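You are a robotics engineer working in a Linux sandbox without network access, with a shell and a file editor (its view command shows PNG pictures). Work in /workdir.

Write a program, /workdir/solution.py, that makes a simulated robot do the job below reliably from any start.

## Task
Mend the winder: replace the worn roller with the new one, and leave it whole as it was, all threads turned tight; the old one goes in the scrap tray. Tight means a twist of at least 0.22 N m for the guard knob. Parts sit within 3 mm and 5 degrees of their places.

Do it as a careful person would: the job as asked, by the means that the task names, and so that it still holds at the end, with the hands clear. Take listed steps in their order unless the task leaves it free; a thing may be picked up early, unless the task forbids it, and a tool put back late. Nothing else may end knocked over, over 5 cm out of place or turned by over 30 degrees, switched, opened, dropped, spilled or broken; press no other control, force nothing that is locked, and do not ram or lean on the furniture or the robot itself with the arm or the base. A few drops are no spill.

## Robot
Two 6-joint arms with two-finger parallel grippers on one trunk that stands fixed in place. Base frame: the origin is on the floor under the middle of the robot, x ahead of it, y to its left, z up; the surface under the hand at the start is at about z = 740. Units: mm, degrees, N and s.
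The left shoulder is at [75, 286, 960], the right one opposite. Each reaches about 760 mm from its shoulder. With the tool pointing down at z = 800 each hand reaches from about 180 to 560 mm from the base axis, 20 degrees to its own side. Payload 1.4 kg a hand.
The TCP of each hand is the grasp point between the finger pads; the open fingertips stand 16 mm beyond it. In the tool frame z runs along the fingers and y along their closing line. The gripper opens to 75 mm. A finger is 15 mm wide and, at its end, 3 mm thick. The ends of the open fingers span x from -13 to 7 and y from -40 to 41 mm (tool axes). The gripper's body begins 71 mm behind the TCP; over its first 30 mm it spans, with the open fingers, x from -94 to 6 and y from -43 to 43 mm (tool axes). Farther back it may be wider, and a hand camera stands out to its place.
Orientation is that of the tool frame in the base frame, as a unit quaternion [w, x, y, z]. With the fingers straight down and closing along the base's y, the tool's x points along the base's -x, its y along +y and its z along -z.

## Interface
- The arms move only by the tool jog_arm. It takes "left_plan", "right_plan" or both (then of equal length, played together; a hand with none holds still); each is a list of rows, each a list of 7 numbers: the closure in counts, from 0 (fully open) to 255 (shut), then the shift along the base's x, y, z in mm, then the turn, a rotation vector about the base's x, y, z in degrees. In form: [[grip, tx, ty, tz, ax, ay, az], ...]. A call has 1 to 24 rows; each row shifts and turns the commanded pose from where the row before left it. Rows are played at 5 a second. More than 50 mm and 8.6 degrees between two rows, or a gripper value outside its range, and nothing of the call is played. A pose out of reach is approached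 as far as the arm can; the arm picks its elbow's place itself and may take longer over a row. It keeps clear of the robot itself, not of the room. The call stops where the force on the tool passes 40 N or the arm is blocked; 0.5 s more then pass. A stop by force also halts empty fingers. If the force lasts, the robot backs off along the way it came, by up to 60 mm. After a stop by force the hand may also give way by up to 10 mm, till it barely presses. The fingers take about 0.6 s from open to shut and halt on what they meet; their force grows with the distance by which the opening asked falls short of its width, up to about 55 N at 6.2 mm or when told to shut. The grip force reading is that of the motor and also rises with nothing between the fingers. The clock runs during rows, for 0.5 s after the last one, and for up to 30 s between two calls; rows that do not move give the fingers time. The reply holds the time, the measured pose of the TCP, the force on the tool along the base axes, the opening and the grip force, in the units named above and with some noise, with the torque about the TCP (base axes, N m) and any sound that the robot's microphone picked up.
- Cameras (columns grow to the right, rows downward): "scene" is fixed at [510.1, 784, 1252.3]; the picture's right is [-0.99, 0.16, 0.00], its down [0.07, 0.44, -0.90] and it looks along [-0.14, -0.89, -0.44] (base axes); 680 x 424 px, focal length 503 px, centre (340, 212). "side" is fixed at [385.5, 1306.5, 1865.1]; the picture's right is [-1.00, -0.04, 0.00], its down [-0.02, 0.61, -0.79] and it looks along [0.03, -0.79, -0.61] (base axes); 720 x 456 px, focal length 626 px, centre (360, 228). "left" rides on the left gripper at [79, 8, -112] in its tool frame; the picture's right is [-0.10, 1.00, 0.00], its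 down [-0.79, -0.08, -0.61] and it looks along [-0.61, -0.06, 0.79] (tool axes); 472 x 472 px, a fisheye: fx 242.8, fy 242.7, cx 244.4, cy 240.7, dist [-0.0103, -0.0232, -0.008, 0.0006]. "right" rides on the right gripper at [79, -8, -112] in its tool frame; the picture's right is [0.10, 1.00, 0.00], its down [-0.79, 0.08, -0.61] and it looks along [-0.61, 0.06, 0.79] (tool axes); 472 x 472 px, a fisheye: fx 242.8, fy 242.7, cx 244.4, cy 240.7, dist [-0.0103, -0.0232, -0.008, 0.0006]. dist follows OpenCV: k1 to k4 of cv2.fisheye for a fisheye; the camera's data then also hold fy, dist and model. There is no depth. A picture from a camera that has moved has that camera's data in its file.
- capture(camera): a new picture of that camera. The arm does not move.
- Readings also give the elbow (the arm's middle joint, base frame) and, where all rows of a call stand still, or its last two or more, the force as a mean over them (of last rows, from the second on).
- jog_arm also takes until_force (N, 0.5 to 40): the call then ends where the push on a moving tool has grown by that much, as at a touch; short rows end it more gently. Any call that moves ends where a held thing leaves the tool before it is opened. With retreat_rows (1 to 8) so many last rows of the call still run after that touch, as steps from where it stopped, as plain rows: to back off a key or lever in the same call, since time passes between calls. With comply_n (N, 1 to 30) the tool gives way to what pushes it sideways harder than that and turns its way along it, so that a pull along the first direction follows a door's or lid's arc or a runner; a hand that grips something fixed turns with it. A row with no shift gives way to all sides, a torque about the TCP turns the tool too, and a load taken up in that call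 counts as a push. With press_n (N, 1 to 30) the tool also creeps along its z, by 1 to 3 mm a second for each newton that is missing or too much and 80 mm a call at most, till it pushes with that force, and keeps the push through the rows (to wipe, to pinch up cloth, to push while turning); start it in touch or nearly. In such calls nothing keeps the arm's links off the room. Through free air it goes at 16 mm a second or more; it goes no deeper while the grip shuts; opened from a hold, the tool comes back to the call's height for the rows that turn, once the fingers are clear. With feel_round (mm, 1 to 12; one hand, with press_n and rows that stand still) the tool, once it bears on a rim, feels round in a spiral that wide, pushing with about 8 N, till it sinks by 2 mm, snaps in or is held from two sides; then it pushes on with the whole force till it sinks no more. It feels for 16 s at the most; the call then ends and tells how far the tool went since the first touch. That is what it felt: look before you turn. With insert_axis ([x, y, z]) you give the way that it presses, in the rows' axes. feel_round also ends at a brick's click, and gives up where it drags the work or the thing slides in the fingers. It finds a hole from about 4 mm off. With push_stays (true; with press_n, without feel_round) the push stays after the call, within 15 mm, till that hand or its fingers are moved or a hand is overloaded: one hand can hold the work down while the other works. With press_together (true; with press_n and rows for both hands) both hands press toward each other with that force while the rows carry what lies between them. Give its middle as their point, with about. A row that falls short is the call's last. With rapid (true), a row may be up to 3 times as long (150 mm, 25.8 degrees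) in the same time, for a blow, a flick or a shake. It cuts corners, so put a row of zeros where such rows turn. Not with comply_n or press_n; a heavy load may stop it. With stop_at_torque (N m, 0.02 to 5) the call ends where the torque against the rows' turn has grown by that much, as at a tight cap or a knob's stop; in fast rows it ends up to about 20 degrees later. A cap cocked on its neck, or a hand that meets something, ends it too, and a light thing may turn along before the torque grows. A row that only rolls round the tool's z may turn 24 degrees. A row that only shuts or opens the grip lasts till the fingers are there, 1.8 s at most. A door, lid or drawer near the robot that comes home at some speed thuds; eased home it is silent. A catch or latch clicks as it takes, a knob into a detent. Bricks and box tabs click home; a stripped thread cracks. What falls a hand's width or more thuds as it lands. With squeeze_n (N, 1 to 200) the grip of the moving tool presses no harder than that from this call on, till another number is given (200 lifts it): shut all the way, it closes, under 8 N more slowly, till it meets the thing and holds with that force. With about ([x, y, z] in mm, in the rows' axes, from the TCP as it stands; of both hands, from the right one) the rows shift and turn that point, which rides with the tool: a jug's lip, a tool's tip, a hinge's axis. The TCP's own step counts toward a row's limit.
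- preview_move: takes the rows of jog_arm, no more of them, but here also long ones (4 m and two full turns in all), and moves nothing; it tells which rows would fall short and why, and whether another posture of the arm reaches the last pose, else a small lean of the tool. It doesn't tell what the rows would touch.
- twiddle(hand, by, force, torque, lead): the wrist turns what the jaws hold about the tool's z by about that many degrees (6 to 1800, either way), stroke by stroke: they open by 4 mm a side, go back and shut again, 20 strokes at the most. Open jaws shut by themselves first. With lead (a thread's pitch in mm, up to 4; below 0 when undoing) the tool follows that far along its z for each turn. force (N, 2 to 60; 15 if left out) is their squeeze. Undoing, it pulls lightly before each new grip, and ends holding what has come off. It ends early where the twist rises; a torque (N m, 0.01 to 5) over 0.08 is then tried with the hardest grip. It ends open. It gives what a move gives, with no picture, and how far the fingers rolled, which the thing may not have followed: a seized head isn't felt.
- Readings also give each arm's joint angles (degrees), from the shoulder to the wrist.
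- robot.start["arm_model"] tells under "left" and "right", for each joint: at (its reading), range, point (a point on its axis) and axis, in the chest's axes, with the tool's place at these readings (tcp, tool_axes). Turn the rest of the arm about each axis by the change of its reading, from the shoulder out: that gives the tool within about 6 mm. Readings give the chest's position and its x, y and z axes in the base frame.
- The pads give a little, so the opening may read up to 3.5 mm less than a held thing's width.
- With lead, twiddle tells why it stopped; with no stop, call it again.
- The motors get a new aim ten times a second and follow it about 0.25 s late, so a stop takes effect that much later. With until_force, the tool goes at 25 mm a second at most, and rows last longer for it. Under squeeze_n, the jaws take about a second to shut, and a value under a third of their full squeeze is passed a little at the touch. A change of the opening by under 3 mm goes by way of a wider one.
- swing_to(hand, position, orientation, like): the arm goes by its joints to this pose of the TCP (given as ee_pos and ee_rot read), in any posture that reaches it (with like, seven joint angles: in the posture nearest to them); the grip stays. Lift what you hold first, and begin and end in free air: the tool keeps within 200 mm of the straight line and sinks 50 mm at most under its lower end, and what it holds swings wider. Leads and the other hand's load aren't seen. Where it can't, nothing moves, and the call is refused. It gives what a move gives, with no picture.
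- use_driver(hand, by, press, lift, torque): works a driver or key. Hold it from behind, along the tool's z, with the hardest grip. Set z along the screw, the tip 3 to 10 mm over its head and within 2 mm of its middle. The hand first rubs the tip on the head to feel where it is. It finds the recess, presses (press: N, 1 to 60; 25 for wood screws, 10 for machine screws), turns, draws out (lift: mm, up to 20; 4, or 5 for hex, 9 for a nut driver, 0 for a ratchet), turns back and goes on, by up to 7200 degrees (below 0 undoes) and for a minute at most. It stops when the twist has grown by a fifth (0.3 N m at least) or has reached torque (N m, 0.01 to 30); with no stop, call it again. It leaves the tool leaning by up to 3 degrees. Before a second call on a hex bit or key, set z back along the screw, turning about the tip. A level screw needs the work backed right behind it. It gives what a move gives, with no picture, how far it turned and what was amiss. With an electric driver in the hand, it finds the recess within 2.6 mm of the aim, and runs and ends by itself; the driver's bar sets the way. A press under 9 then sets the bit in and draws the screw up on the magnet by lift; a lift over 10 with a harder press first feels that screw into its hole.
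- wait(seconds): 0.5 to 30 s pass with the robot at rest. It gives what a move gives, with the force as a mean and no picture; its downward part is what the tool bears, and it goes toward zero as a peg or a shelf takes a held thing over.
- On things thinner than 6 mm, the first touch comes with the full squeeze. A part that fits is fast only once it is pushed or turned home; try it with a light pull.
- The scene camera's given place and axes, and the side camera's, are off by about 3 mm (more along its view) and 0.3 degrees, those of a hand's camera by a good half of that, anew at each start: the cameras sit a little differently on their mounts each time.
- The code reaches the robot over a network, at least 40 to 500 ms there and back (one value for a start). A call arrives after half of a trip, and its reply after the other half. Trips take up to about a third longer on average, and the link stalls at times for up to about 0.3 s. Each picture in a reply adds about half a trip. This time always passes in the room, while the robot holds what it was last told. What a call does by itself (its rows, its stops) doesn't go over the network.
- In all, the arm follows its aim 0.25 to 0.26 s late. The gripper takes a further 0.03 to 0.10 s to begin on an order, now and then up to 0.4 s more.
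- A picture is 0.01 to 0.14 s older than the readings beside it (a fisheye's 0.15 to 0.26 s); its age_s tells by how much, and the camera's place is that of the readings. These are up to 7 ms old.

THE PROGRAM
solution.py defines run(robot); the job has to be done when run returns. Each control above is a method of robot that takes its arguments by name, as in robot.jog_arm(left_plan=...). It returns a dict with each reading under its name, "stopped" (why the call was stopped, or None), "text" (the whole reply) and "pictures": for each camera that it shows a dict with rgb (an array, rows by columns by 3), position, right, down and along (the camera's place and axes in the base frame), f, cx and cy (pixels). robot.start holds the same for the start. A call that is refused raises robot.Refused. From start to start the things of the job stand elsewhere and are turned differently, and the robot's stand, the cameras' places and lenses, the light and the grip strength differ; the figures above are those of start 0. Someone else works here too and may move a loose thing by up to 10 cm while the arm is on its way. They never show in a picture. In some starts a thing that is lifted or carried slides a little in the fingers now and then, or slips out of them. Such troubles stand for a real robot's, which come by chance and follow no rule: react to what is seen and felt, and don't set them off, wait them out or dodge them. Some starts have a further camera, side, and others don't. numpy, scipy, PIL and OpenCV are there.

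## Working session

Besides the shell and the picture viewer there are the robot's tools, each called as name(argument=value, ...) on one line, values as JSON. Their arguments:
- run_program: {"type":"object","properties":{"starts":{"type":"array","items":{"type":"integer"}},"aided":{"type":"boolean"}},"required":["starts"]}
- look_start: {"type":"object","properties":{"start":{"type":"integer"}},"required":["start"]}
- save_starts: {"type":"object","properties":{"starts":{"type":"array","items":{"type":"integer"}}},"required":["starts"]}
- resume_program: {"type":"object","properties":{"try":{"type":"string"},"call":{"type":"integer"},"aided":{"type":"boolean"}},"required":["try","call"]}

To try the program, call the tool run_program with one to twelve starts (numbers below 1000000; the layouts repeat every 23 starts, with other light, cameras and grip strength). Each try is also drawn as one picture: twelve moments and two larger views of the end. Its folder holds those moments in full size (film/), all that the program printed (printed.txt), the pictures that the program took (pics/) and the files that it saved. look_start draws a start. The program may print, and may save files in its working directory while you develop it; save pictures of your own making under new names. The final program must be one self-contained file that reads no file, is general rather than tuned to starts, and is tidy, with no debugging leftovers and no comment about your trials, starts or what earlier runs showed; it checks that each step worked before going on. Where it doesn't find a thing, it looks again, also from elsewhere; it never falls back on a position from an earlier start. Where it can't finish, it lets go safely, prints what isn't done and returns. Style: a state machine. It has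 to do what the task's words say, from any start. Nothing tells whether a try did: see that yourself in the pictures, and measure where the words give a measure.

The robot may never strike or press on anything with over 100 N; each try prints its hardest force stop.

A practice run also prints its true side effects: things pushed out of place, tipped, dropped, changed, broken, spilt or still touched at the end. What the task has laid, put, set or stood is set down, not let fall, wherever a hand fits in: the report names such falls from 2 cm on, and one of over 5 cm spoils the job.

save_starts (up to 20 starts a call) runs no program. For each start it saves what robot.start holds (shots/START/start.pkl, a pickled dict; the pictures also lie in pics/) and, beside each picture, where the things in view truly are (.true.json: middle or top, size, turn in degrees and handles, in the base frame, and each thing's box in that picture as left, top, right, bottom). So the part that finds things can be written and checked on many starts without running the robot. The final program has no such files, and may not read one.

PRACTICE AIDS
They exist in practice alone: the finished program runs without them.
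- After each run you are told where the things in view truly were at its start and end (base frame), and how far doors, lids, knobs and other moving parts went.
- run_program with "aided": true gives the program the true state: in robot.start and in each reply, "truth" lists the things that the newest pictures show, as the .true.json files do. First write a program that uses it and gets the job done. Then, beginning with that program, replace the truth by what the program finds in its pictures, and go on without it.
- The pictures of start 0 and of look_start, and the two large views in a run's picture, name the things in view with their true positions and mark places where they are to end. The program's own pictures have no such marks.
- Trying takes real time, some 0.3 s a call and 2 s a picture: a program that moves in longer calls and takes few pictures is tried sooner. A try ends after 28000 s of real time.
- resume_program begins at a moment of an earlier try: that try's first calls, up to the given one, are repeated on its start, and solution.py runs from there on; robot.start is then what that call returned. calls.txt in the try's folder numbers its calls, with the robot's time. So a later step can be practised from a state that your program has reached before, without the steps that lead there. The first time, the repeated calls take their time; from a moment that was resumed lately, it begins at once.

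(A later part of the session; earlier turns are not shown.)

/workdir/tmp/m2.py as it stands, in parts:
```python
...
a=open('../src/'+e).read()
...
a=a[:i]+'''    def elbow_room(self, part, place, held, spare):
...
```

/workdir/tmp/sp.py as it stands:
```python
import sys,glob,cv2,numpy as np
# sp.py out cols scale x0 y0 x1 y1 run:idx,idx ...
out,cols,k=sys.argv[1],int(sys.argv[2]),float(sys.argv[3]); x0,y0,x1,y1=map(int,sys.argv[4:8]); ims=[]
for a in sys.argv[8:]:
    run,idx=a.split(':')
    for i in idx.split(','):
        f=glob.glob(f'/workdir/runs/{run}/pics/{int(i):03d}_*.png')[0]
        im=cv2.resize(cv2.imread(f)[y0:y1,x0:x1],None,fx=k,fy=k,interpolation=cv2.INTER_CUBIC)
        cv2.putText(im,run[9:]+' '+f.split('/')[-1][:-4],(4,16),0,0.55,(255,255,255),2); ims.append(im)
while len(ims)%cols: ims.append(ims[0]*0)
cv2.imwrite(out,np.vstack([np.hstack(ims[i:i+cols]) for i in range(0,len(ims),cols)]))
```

run_program(starts=[165,166,167,168,169,170,171,172,173,174,175,176], aided=false)

```text
start 165: the program ran to its end; ended at 969 s after 433 calls; force stops 0; side effects: none; picture: runs/052_start165/film.png
truly, at the start (base frame, mm): roller middle [583.0, -31.0, 752.0], turned 155.0 degrees; idler wheel middle [508.0, -100.0, 795.0], turned -90.0 degrees; roller guard middle [485.0, -122.0, 833.0], turned -90.0 degrees; guard knob middle [485.0, -155.0, 838.0], turned -90.0 degrees; worn roller middle [463.0, -100.0, 795.0], turned -90.0 degrees; scrap tray top [485.0, 190.0, 744.0], turned 0.0 degrees; scrap tray middle [485.0, 190.0, 754.0], turned 0.0 degrees
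truly, at the end (base frame, mm): roller middle [462.0, -100.0, 795.0], turned 145.0 degrees; idler wheel middle [508.0, -100.0, 795.0], turned -90.0 degrees; spacer collar middle [462.0, -99.0, 814.0], turned -91.0 degrees; spacer collar middle [508.0, -100.0, 814.0], turned -90.0 degrees; roller guard middle [486.0, -122.0, 833.0], turned -90.0 degrees; guard knob middle [485.0, -155.0, 838.0], turned -116.0 degrees; worn roller middle [485.0, 191.0, 756.0], turned -90.0 degrees; scrap tray top [485.0, 190.0, 744.0], turned 0.0 degrees; scrap tray middle [485.0, 190.0, 754.0], turned 0.0 degrees
The winder is mended.

start 166: the program ran to its end; ended at 1114 s after 528 calls; force stops 0; side effects: none; picture: runs/052_start166/film.png
truly, at the start (base frame, mm): roller middle [451.0, -410.0, 752.0], turned 144.0 degrees; idler wheel middle [508.0, -100.0, 795.0], turned -90.0 degrees; spacer collar middle [463.0, -100.0, 814.0], turned -90.0 degrees; roller guard middle [485.0, -122.0, 833.0], turned -90.0 degrees; guard knob middle [485.0, -155.0, 838.0], turned -90.0 degrees; worn roller middle [463.0, -100.0, 795.0], turned -90.0 degrees; scrap tray top [485.0, 190.0, 744.0], turned 0.0 degrees; scrap tray middle [485.0, 190.0, 754.0], turned 0.0 degrees
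truly, at the end (base frame, mm): roller middle [462.0, -100.0, 795.0], turned 144.0 degrees; idler wheel middle [508.0, -100.0, 795.0], turned -90.0 degrees; spacer collar middle [463.0, -99.0, 814.0], turned -29.0 degrees; spacer collar middle [508.0, -100.0, 814.0], turned -90.0 degrees; roller guard middle [485.0, -122.0, 833.0], turned -89.0 degrees; guard knob middle [485.0, -155.0, 838.0], turned -43.0 degrees; worn roller middle [482.0, 191.0, 756.0], turned -4.0 degrees; scrap tray top [485.0, 190.0, 744.0], turned 0.0 degrees; scrap tray middle [485.0, 190.0, 754.0], turned 0.0 degrees; leaflet middle [743.0, -131.0, 873.0], turned -71.0 degrees
take_off_worn_roller: the right arm was stopped: stopped in row 7 (right hand): the held thing left the tool; the commanded pose is now the measured one
The winder is mended.

start 167: the program ran to its end; ended at 879 s after 379 calls; force stops 0; side effects: none; picture: runs/052_start167/film.png
truly, at the start (base frame, mm): roller middle [354.0, -427.0, 752.0], turned -75.0 degrees; idler wheel middle [508.0, -150.0, 795.0], turned -90.0 degrees; spacer collar middle [463.0, -150.0, 814.0], turned -90.0 degrees; spacer collar middle [508.0, -150.0, 814.0], turned -90.0 degrees; roller guard middle [485.0, -172.0, 833.0], turned -90.0 degrees; guard knob middle [485.0, -205.0, 838.0], turned -90.0 degrees; worn roller middle [463.0, -150.0, 795.0], turned -90.0 degrees; scrap tray top [485.0, 140.0, 744.0], turned 0.0 degrees; scrap tray middle [485.0, 140.0, 754.0], turned 0.0 degrees
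truly, at the end (base frame, mm): roller middle [462.0, -150.0, 795.0], turned -75.0 degrees; idler wheel middle [508.0, -150.0, 795.0], turned -90.0 degrees; spacer collar middle [462.0, -150.0, 814.0], turned -26.0 degrees; spacer collar middle [508.0, -150.0, 814.0], turned -90.0 degrees; roller guard middle [486.0, -172.0, 833.0], turned -90.0 degrees; guard knob middle [485.0, -205.0, 838.0], turned -54.0 degrees; worn roller middle [484.0, 142.0, 756.0], turned -15.0 degrees; scrap tray top [485.0, 140.0, 744.0], turned 0.0 degrees; scrap tray middle [485.0, 140.0, 754.0], turned 0.0 degrees; leaflet middle [768.0, -212.0, 873.0], turned -93.0 degrees
The winder is mended.

start 168: the program ran to its end; ended at 793 s after 359 calls; force stops 0; side effects: none; picture: runs/052_start168/film.png
truly, at the start (base frame, mm): roller middle [453.0, -425.0, 752.0], turned -31.0 degrees; idler wheel middle [508.0, -150.0, 795.0], turned -90.0 degrees; roller guard middle [485.0, -172.0, 833.0], turned -90.0 degrees; guard knob middle [485.0, -205.0, 838.0], turned -90.0 degrees; worn roller middle [463.0, -150.0, 795.0], turned -90.0 degrees; scrap tray top [485.0, 140.0, 744.0], turned 0.0 degrees; scrap tray middle [485.0, 140.0, 754.0], turned 0.0 degrees
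truly, at the end (base frame, mm): roller middle [463.0, -150.0, 795.0], turned -32.0 degrees; idler wheel middle [507.0, -150.0, 795.0], turned -90.0 degrees; spacer collar middle [462.0, -149.0, 814.0], turned -31.0 degrees; spacer collar middle [507.0, -150.0, 814.0], turned -90.0 degrees; roller guard middle [486.0, -171.0, 833.0], turned -90.0 degrees; guard knob middle [485.0, -205.0, 838.0], turned -50.0 degrees; worn roller middle [482.0, 142.0, 756.0], turned -14.0 degrees; scrap tray top [485.0, 140.0, 744.0], turned 0.0 degrees; scrap tray middle [485.0, 140.0, 754.0], turned 0.0 degrees; leaflet middle [748.0, -86.0, 873.0], turned -71.0 degrees
The winder is mended.

start 169: the program ran to its end; ended at 807 s after 365 calls; force stops 0; side effects: none; picture: runs/052_start169/film.png
truly, at the start (base frame, mm): roller middle [266.0, 12.0, 752.0], turned -24.0 degrees; idler wheel middle [408.0, -50.0, 795.0], turned -90.0 degrees; roller guard middle [385.0, -72.0, 833.0], turned -90.0 degrees; guard knob middle [385.0, -105.0, 838.0], turned -90.0 degrees; worn roller middle [363.0, -50.0, 795.0], turned -90.0 degrees; scrap tray top [385.0, 240.0, 744.0], turned 0.0 degrees; scrap tray middle [385.0, 240.0, 754.0], turned 0.0 degrees
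truly, at the end (base frame, mm): roller middle [362.0, -50.0, 795.0], turned -104.0 degrees; idler wheel middle [408.0, -50.0, 795.0], turned -90.0 degrees; spacer collar middle [363.0, -49.0, 814.0], turned -98.0 degrees; spacer collar middle [408.0, -50.0, 814.0], turned -90.0 degrees; roller guard middle [384.0, -71.0, 833.0], turned -90.0 degrees; guard knob middle [385.0, -105.0, 838.0], turned -46.0 degrees; worn roller middle [385.0, 240.0, 756.0], turned -89.0 degrees; scrap tray top [385.0, 240.0, 744.0], turned 0.0 degrees; scrap tray middle [385.0, 240.0, 754.0], turned 0.0 degrees
The winder is mended.

start 170: the program ran to its end; ended at 799 s after 355 calls; force stops 0; side effects: none; picture: runs/052_start170/film.png
truly, at the start (base frame, mm): roller middle [431.0, -280.0, 752.0], turned 74.0 degrees; idler wheel middle [457.0, 0.0, 795.0], turned -90.0 degrees; roller guard middle [435.0, -22.0, 833.0], turned -90.0 degrees; guard knob middle [435.0, -55.0, 838.0], turned -90.0 degrees; worn roller middle [413.0, 0.0, 795.0], turned -90.0 degrees; scrap tray top [435.0, 290.0, 744.0], turned 0.0 degrees; scrap tray middle [435.0, 290.0, 754.0], turned 0.0 degrees
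truly, at the end (base frame, mm): roller middle [412.0, 0.0, 795.0], turned 74.0 degrees; idler wheel middle [458.0, 0.0, 795.0], turned -90.0 degrees; spacer collar middle [412.0, 1.0, 814.0], turned -23.0 degrees; spacer collar middle [458.0, 0.0, 814.0], turned -90.0 degrees; roller guard middle [436.0, -21.0, 833.0], turned -90.0 degrees; guard knob middle [435.0, -55.0, 838.0], turned -47.0 degrees; worn roller middle [436.0, 292.0, 756.0], turned -90.0 degrees; scrap tray top [435.0, 290.0, 744.0], turned 0.0 degrees; scrap tray middle [435.0, 290.0, 754.0], turned 0.0 degrees
The winder is mended.

start 171: the program ran to its end; ended at 825 s after 348 calls; force stops 0; side effects: none; picture: runs/052_start171/film.png
truly, at the start (base frame, mm): roller middle [481.0, -257.0, 752.0], turned -101.0 degrees; idler wheel middle [457.0, 0.0, 795.0], turned -90.0 degrees; spacer collar middle [413.0, 0.0, 814.0], turned -90.0 degrees; roller guard middle [435.0, -22.0, 833.0], turned -90.0 degrees; guard knob middle [435.0, -55.0, 838.0], turned -90.0 degrees; worn roller middle [413.0, 0.0, 795.0], turned -90.0 degrees; scrap tray top [435.0, 290.0, 744.0], turned 0.0 degrees; scrap tray middle [435.0, 290.0, 754.0], turned 0.0 degrees; leaflet middle [672.0, -40.0, 873.0], turned -80.0 degrees
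truly, at the end (base frame, mm): roller middle [412.0, 0.0, 795.0], turned -101.0 degrees; idler wheel middle [457.0, 0.0, 795.0], turned -90.0 degrees; spacer collar middle [413.0, 1.0, 814.0], turned -90.0 degrees; spacer collar middle [457.0, 0.0, 814.0], turned -90.0 degrees; roller guard middle [436.0, -22.0, 833.0], turned -91.0 degrees; guard knob middle [435.0, -55.0, 838.0], turned -32.0 degrees; worn roller middle [433.0, 291.0, 756.0], turned -90.0 degrees; scrap tray top [435.0, 290.0, 744.0], turned 0.0 degrees; scrap tray middle [435.0, 290.0, 754.0], turned 0.0 degrees; leaflet middle [672.0, -40.0, 873.0], turned -80.0 degrees
The winder is mended.

start 172: the program ran to its end; ended at 807 s after 364 calls; force stops 0; side effects: none; picture: runs/052_start172/film.png
truly, at the start (base frame, mm): roller middle [572.0, -385.0, 752.0], turned -8.0 degrees; idler wheel middle [508.0, -50.0, 795.0], turned -90.0 degrees; roller guard middle [485.0, -72.0, 833.0], turned -90.0 degrees; guard knob middle [485.0, -105.0, 838.0], turned -90.0 degrees; worn roller middle [463.0, -50.0, 795.0], turned -90.0 degrees; scrap tray top [485.0, 240.0, 744.0], turned 0.0 degrees; scrap tray middle [485.0, 240.0, 754.0], turned 0.0 degrees
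truly, at the end (base frame, mm): roller middle [462.0, -50.0, 795.0], turned -9.0 degrees; idler wheel middle [508.0, -50.0, 795.0], turned -90.0 degrees; spacer collar middle [508.0, -50.0, 814.0], turned -90.0 degrees; roller guard middle [486.0, -71.0, 833.0], turned -90.0 degrees; guard knob middle [485.0, -105.0, 838.0], turned 119.0 degrees; worn roller middle [484.0, 241.0, 756.0], turned -93.0 degrees; scrap tray top [485.0, 240.0, 744.0], turned 0.0 degrees; scrap tray middle [485.0, 240.0, 754.0], turned 0.0 degrees; leaflet middle [767.0, -16.0, 873.0], turned -109.0 degrees
The winder is mended.

start 173: the program ran to its end; ended at 820 s after 370 calls; force stops 0; side effects: none; picture: runs/052_start173/film.png
truly, at the start (base frame, mm): roller middle [579.0, -334.0, 752.0], turned 159.0 degrees; idler wheel middle [508.0, -50.0, 795.0], turned -90.0 degrees; spacer collar middle [463.0, -50.0, 814.0], turned -90.0 degrees; spacer collar middle [508.0, -50.0, 814.0], turned -90.0 degrees; roller guard middle [485.0, -72.0, 833.0], turned -90.0 degrees; guard knob middle [485.0, -105.0, 838.0], turned -90.0 degrees; worn roller middle [463.0, -50.0, 795.0], turned -90.0 degrees; scrap tray top [485.0, 240.0, 744.0], turned 0.0 degrees; scrap tray middle [485.0, 240.0, 754.0], turned 0.0 degrees
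truly, at the end (base frame, mm): roller middle [462.0, -50.0, 795.0], turned 158.0 degrees; idler wheel middle [508.0, -50.0, 795.0], turned -90.0 degrees; spacer collar middle [463.0, -49.0, 814.0], turned -90.0 degrees; spacer collar middle [508.0, -50.0, 814.0], turned -90.0 degrees; roller guard middle [486.0, -71.0, 833.0], turned -90.0 degrees; guard knob middle [485.0, -105.0, 838.0], turned -44.0 degrees; worn roller middle [486.0, 241.0, 756.0], turned -89.0 degrees; scrap tray top [487.0, 240.0, 744.0], turned 0.0 degrees; scrap tray middle [487.0, 240.0, 754.0], turned 0.0 degrees; leaflet middle [747.0, -25.0, 873.0], turned -86.0 degrees
The winder is mended.

start 174: the program ran to its end; ended at 817 s after 352 calls; force stops 0; side effects: none; picture: runs/052_start174/film.png
truly, at the start (base frame, mm): roller middle [497.0, -311.0, 752.0], turned 12.0 degrees; idler wheel middle [457.0, 0.0, 795.0], turned -90.0 degrees; roller guard middle [435.0, -22.0, 833.0], turned -90.0 degrees; guard knob middle [435.0, -55.0, 838.0], turned -90.0 degrees; worn roller middle [413.0, 0.0, 795.0], turned -90.0 degrees; scrap tray top [435.0, 290.0, 744.0], turned 0.0 degrees; scrap tray middle [435.0, 290.0, 754.0], turned 0.0 degrees
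truly, at the end (base frame, mm): roller middle [412.0, 0.0, 795.0], turned 11.0 degrees; idler wheel middle [458.0, 0.0, 795.0], turned -90.0 degrees; spacer collar middle [413.0, 0.0, 814.0], turned -29.0 degrees; spacer collar middle [458.0, 0.0, 814.0], turned -90.0 degrees; roller guard middle [435.0, -21.0, 833.0], turned -90.0 degrees; guard knob middle [435.0, -55.0, 838.0], turned -51.0 degrees; worn roller middle [435.0, 290.0, 756.0], turned -90.0 degrees; scrap tray top [435.0, 290.0, 744.0], turned 0.0 degrees; scrap tray middle [435.0, 290.0, 754.0], turned 0.0 degrees; leaflet middle [726.0, 74.0, 873.0], turned -102.0 degrees
The winder is mended.

start 175: the program ran to its end; ended at 1228 s after 546 calls; force stops 0; side effects: none; picture: runs/052_start175/film.png
truly, at the start (base frame, mm): roller middle [584.0, -85.0, 752.0], turned 28.0 degrees; idler wheel middle [508.0, -50.0, 795.0], turned -90.0 degrees; spacer collar middle [463.0, -50.0, 814.0], turned -90.0 degrees; roller guard middle [485.0, -72.0, 833.0], turned -90.0 degrees; guard knob middle [485.0, -105.0, 838.0], turned -90.0 degrees; worn roller middle [463.0, -50.0, 795.0], turned -90.0 degrees; scrap tray top [485.0, 240.0, 744.0], turned 0.0 degrees; scrap tray middle [485.0, 240.0, 754.0], turned 0.0 degrees
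truly, at the end (base frame, mm): roller middle [462.0, -50.0, 795.0], turned 20.0 degrees; idler wheel middle [508.0, -50.0, 795.0], turned -90.0 degrees; spacer collar middle [463.0, -50.0, 814.0], turned -90.0 degrees; spacer collar middle [508.0, -50.0, 814.0], turned -90.0 degrees; roller guard middle [484.0, -71.0, 833.0], turned -90.0 degrees; guard knob middle [485.0, -105.0, 838.0], turned -58.0 degrees; worn roller middle [482.0, 240.0, 756.0], turned -88.0 degrees; scrap tray top [485.0, 240.0, 744.0], turned 0.0 degrees; scrap tray middle [485.0, 240.0, 754.0], turned 0.0 degrees; leaflet middle [759.0, -94.0, 873.0], turned -98.0 degrees
take_off_worn_roller: the left arm was stopped: stopped in row 16 (left hand): the held thing left the tool; the commanded pose is now the measured one
fit_new_roller: the right arm was stopped: stopped in row 7 (right hand): the held thing left the tool; the commanded pose is now the measured one
The winder is mended.

start 176: the program ran to its end; ended at 880 s after 400 calls; force stops 0; side effects: none; picture: runs/052_start176/film.png
truly, at the start (base frame, mm): roller middle [404.0, -462.0, 752.0], turned 161.0 degrees; idler wheel middle [508.0, -100.0, 795.0], turned -90.0 degrees; roller guard middle [485.0, -122.0, 833.0], turned -90.0 degrees; guard knob middle [485.0, -155.0, 838.0], turned -90.0 degrees; worn roller middle [463.0, -100.0, 795.0], turned -90.0 degrees; scrap tray top [485.0, 190.0, 744.0], turned 0.0 degrees; scrap tray middle [485.0, 190.0, 754.0], turned 0.0 degrees
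truly, at the end (base frame, mm): roller middle [463.0, -100.0, 795.0], turned 168.0 degrees; idler wheel middle [508.0, -100.0, 795.0], turned -90.0 degrees; spacer collar middle [463.0, -100.0, 814.0], turned -27.0 degrees; spacer collar middle [508.0, -100.0, 814.0], turned -90.0 degrees; roller guard middle [486.0, -121.0, 833.0], turned -90.0 degrees; guard knob middle [485.0, -155.0, 838.0], turned -46.0 degrees; worn roller middle [484.0, 190.0, 756.0], turned 1.0 degrees; scrap tray top [485.0, 190.0, 744.0], turned 0.0 degrees; scrap tray middle [485.0, 190.0, 754.0], turned 0.0 degrees; leaflet middle [792.0, 3.0, 873.0], turned -96.0 degrees
The winder is mended.
```

View /workdir/runs/051_start153/film.png

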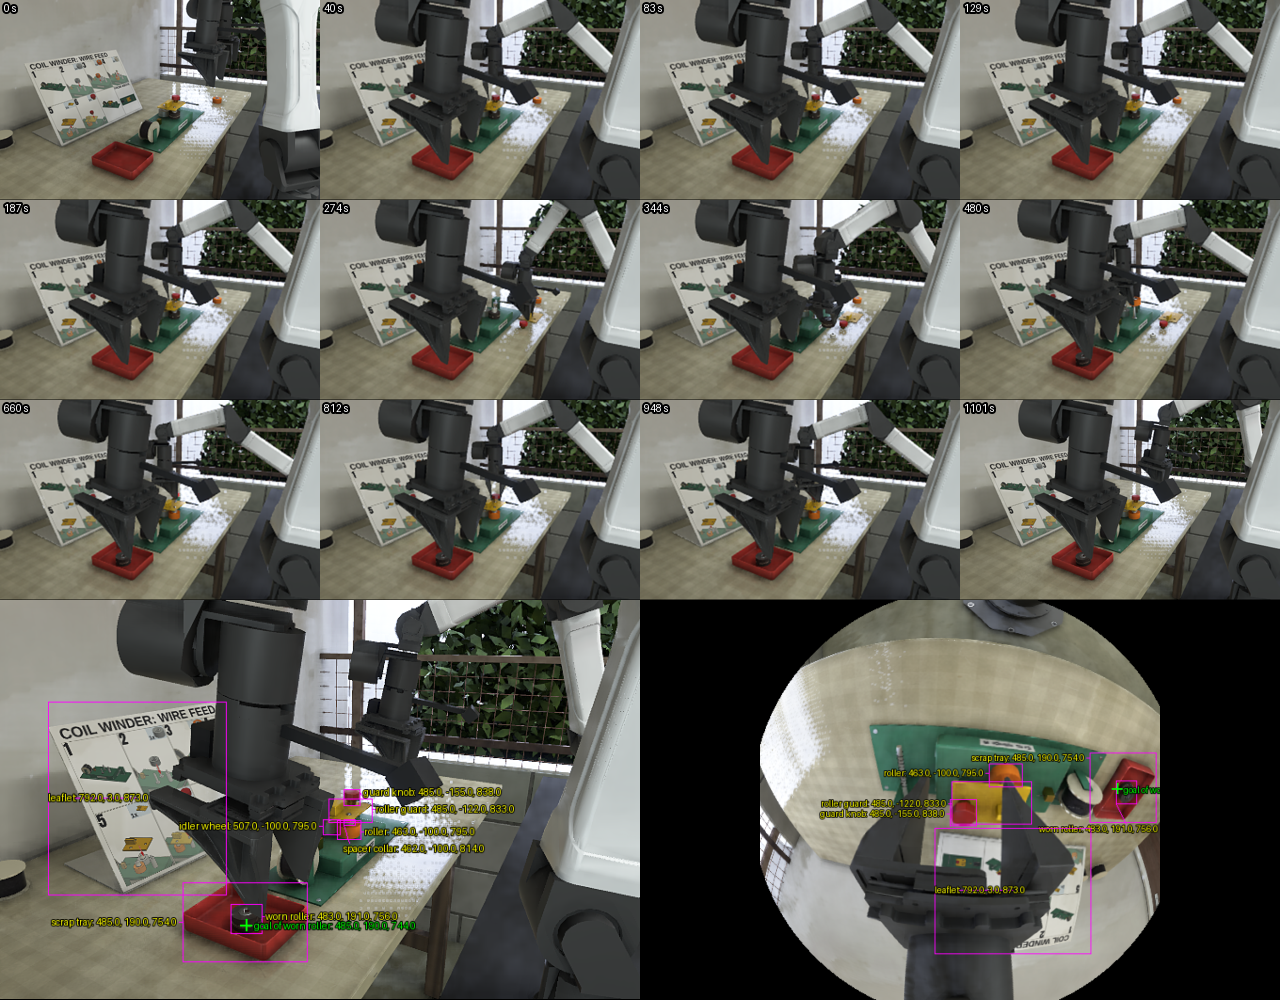

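```bash
cd /workdir && python - <<'P'
import glob,cv2,numpy as np,subprocess
args=[]
for run in ('051_start154','051_start158','051_start163','052_start172'):
    fs=sorted(glob.glob(f'runs/{run}/pics/*_right.png'))
    left=max(int(f.split('/')[-1][:3]) for f in glob.glob(f'runs/{run}/pics/*_left.png'))
    fs=[f for f in fs if int(f.split('/')[-1][:3])>left]
    y=[]
    for f in fs:
        im=cv2.imread(f)[170:300,190:300].astype(float); b,g,r=im[...,0],im[...,1],im[...,2]; t=r+g+b+1
        y.append(((b/t<0.21)&(g>0.62*r)&(g<r)&(t>75)).mean())
    k=next(i for i,v in enumerate(y) if v>0.3)
    n=[int(f.split('/')[-1][:3]) for f in fs]
    args.append(f'{run}:{n[k-3]},{n[k-2]},{n[k-1]},{n[-1]}')
print(args)
subprocess.run(['python','tmp/sp.py','tmp/a.png','4','1.3','130','70','370','300',*args])
P
```

```text
['051_start154:271,274,277,402', '051_start158:272,282,287,410', '051_start163:243,252,255,400', '052_start172:270,288,292,412']
```

View /workdir/tmp/a.png

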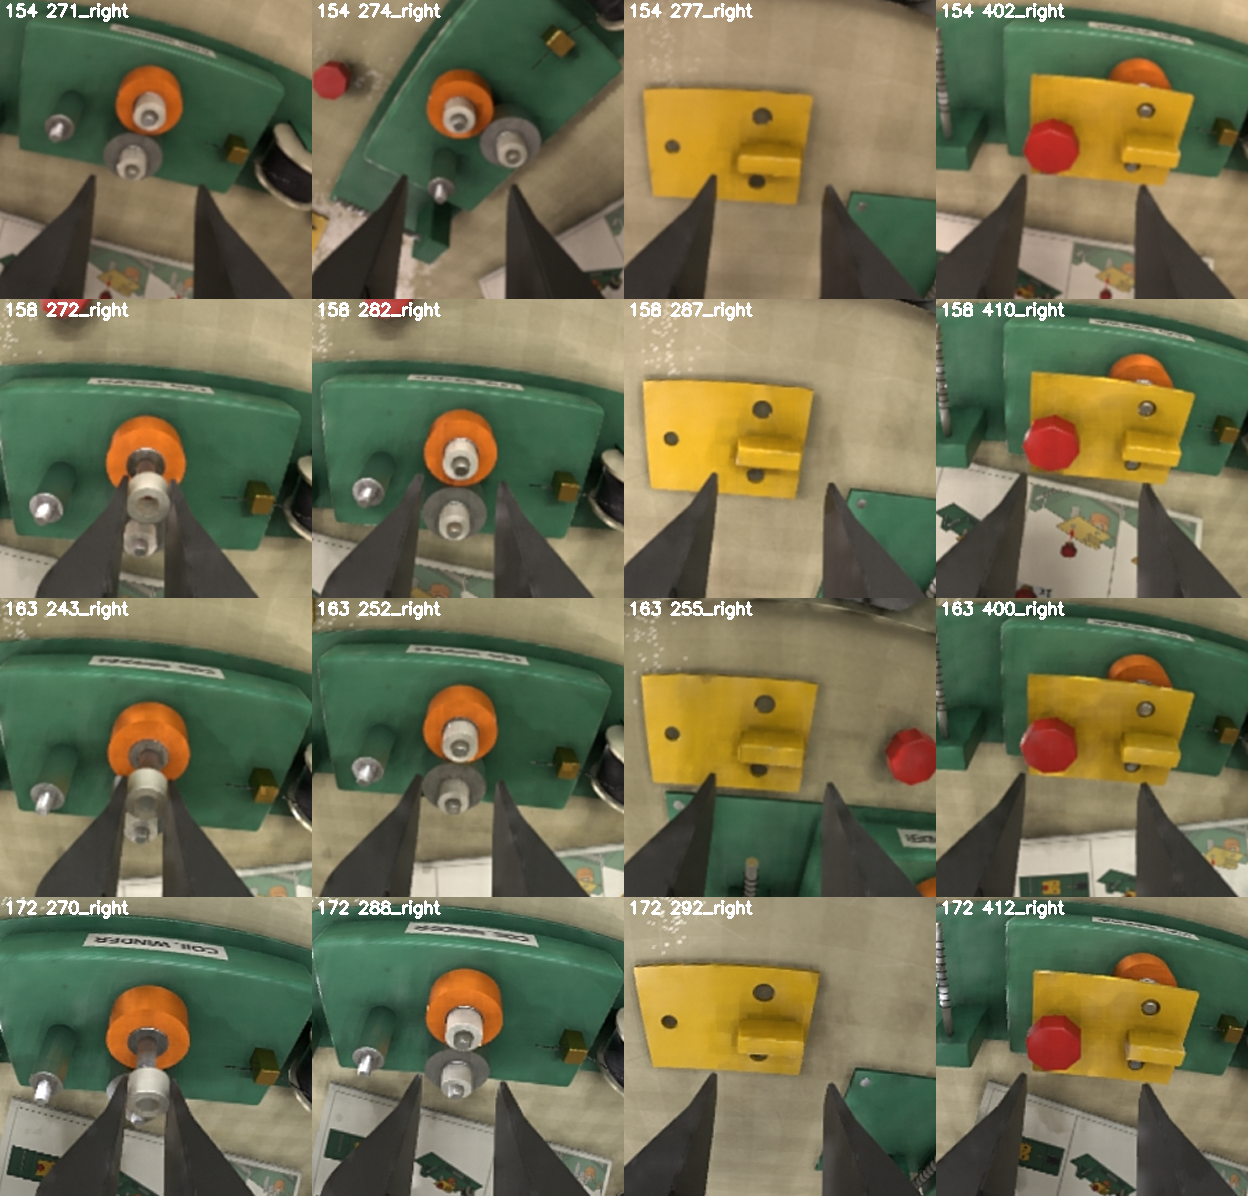

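```bash
cd /workdir && md5sum solution.py old/final_051.py runs/051_start153/solution.py runs/052_start176/solution.py && grep -h "left the tool" runs/05[12]_*/printed.txt | wc -l && grep -l "left the tool" runs/05[12]_*/printed.txt && grep -c "mended" runs/05[12]_*/printed.txt | grep -c ":1" && grep -nE "pickle|\"truth\"|[^.]open\(|workdir" solution.py
```

```text
b8b32155bf7f8d3a57c0ba20571c6c22  solution.py
b8b32155bf7f8d3a57c0ba20571c6c22  old/final_051.py
b8b32155bf7f8d3a57c0ba20571c6c22  runs/051_start153/solution.py
b8b32155bf7f8d3a57c0ba20571c6c22  runs/052_start176/solution.py
5
runs/051_start153/printed.txt
runs/051_start161/printed.txt
runs/052_start166/printed.txt
runs/052_start175/printed.txt
24
1027:    def open(self, opening):
```

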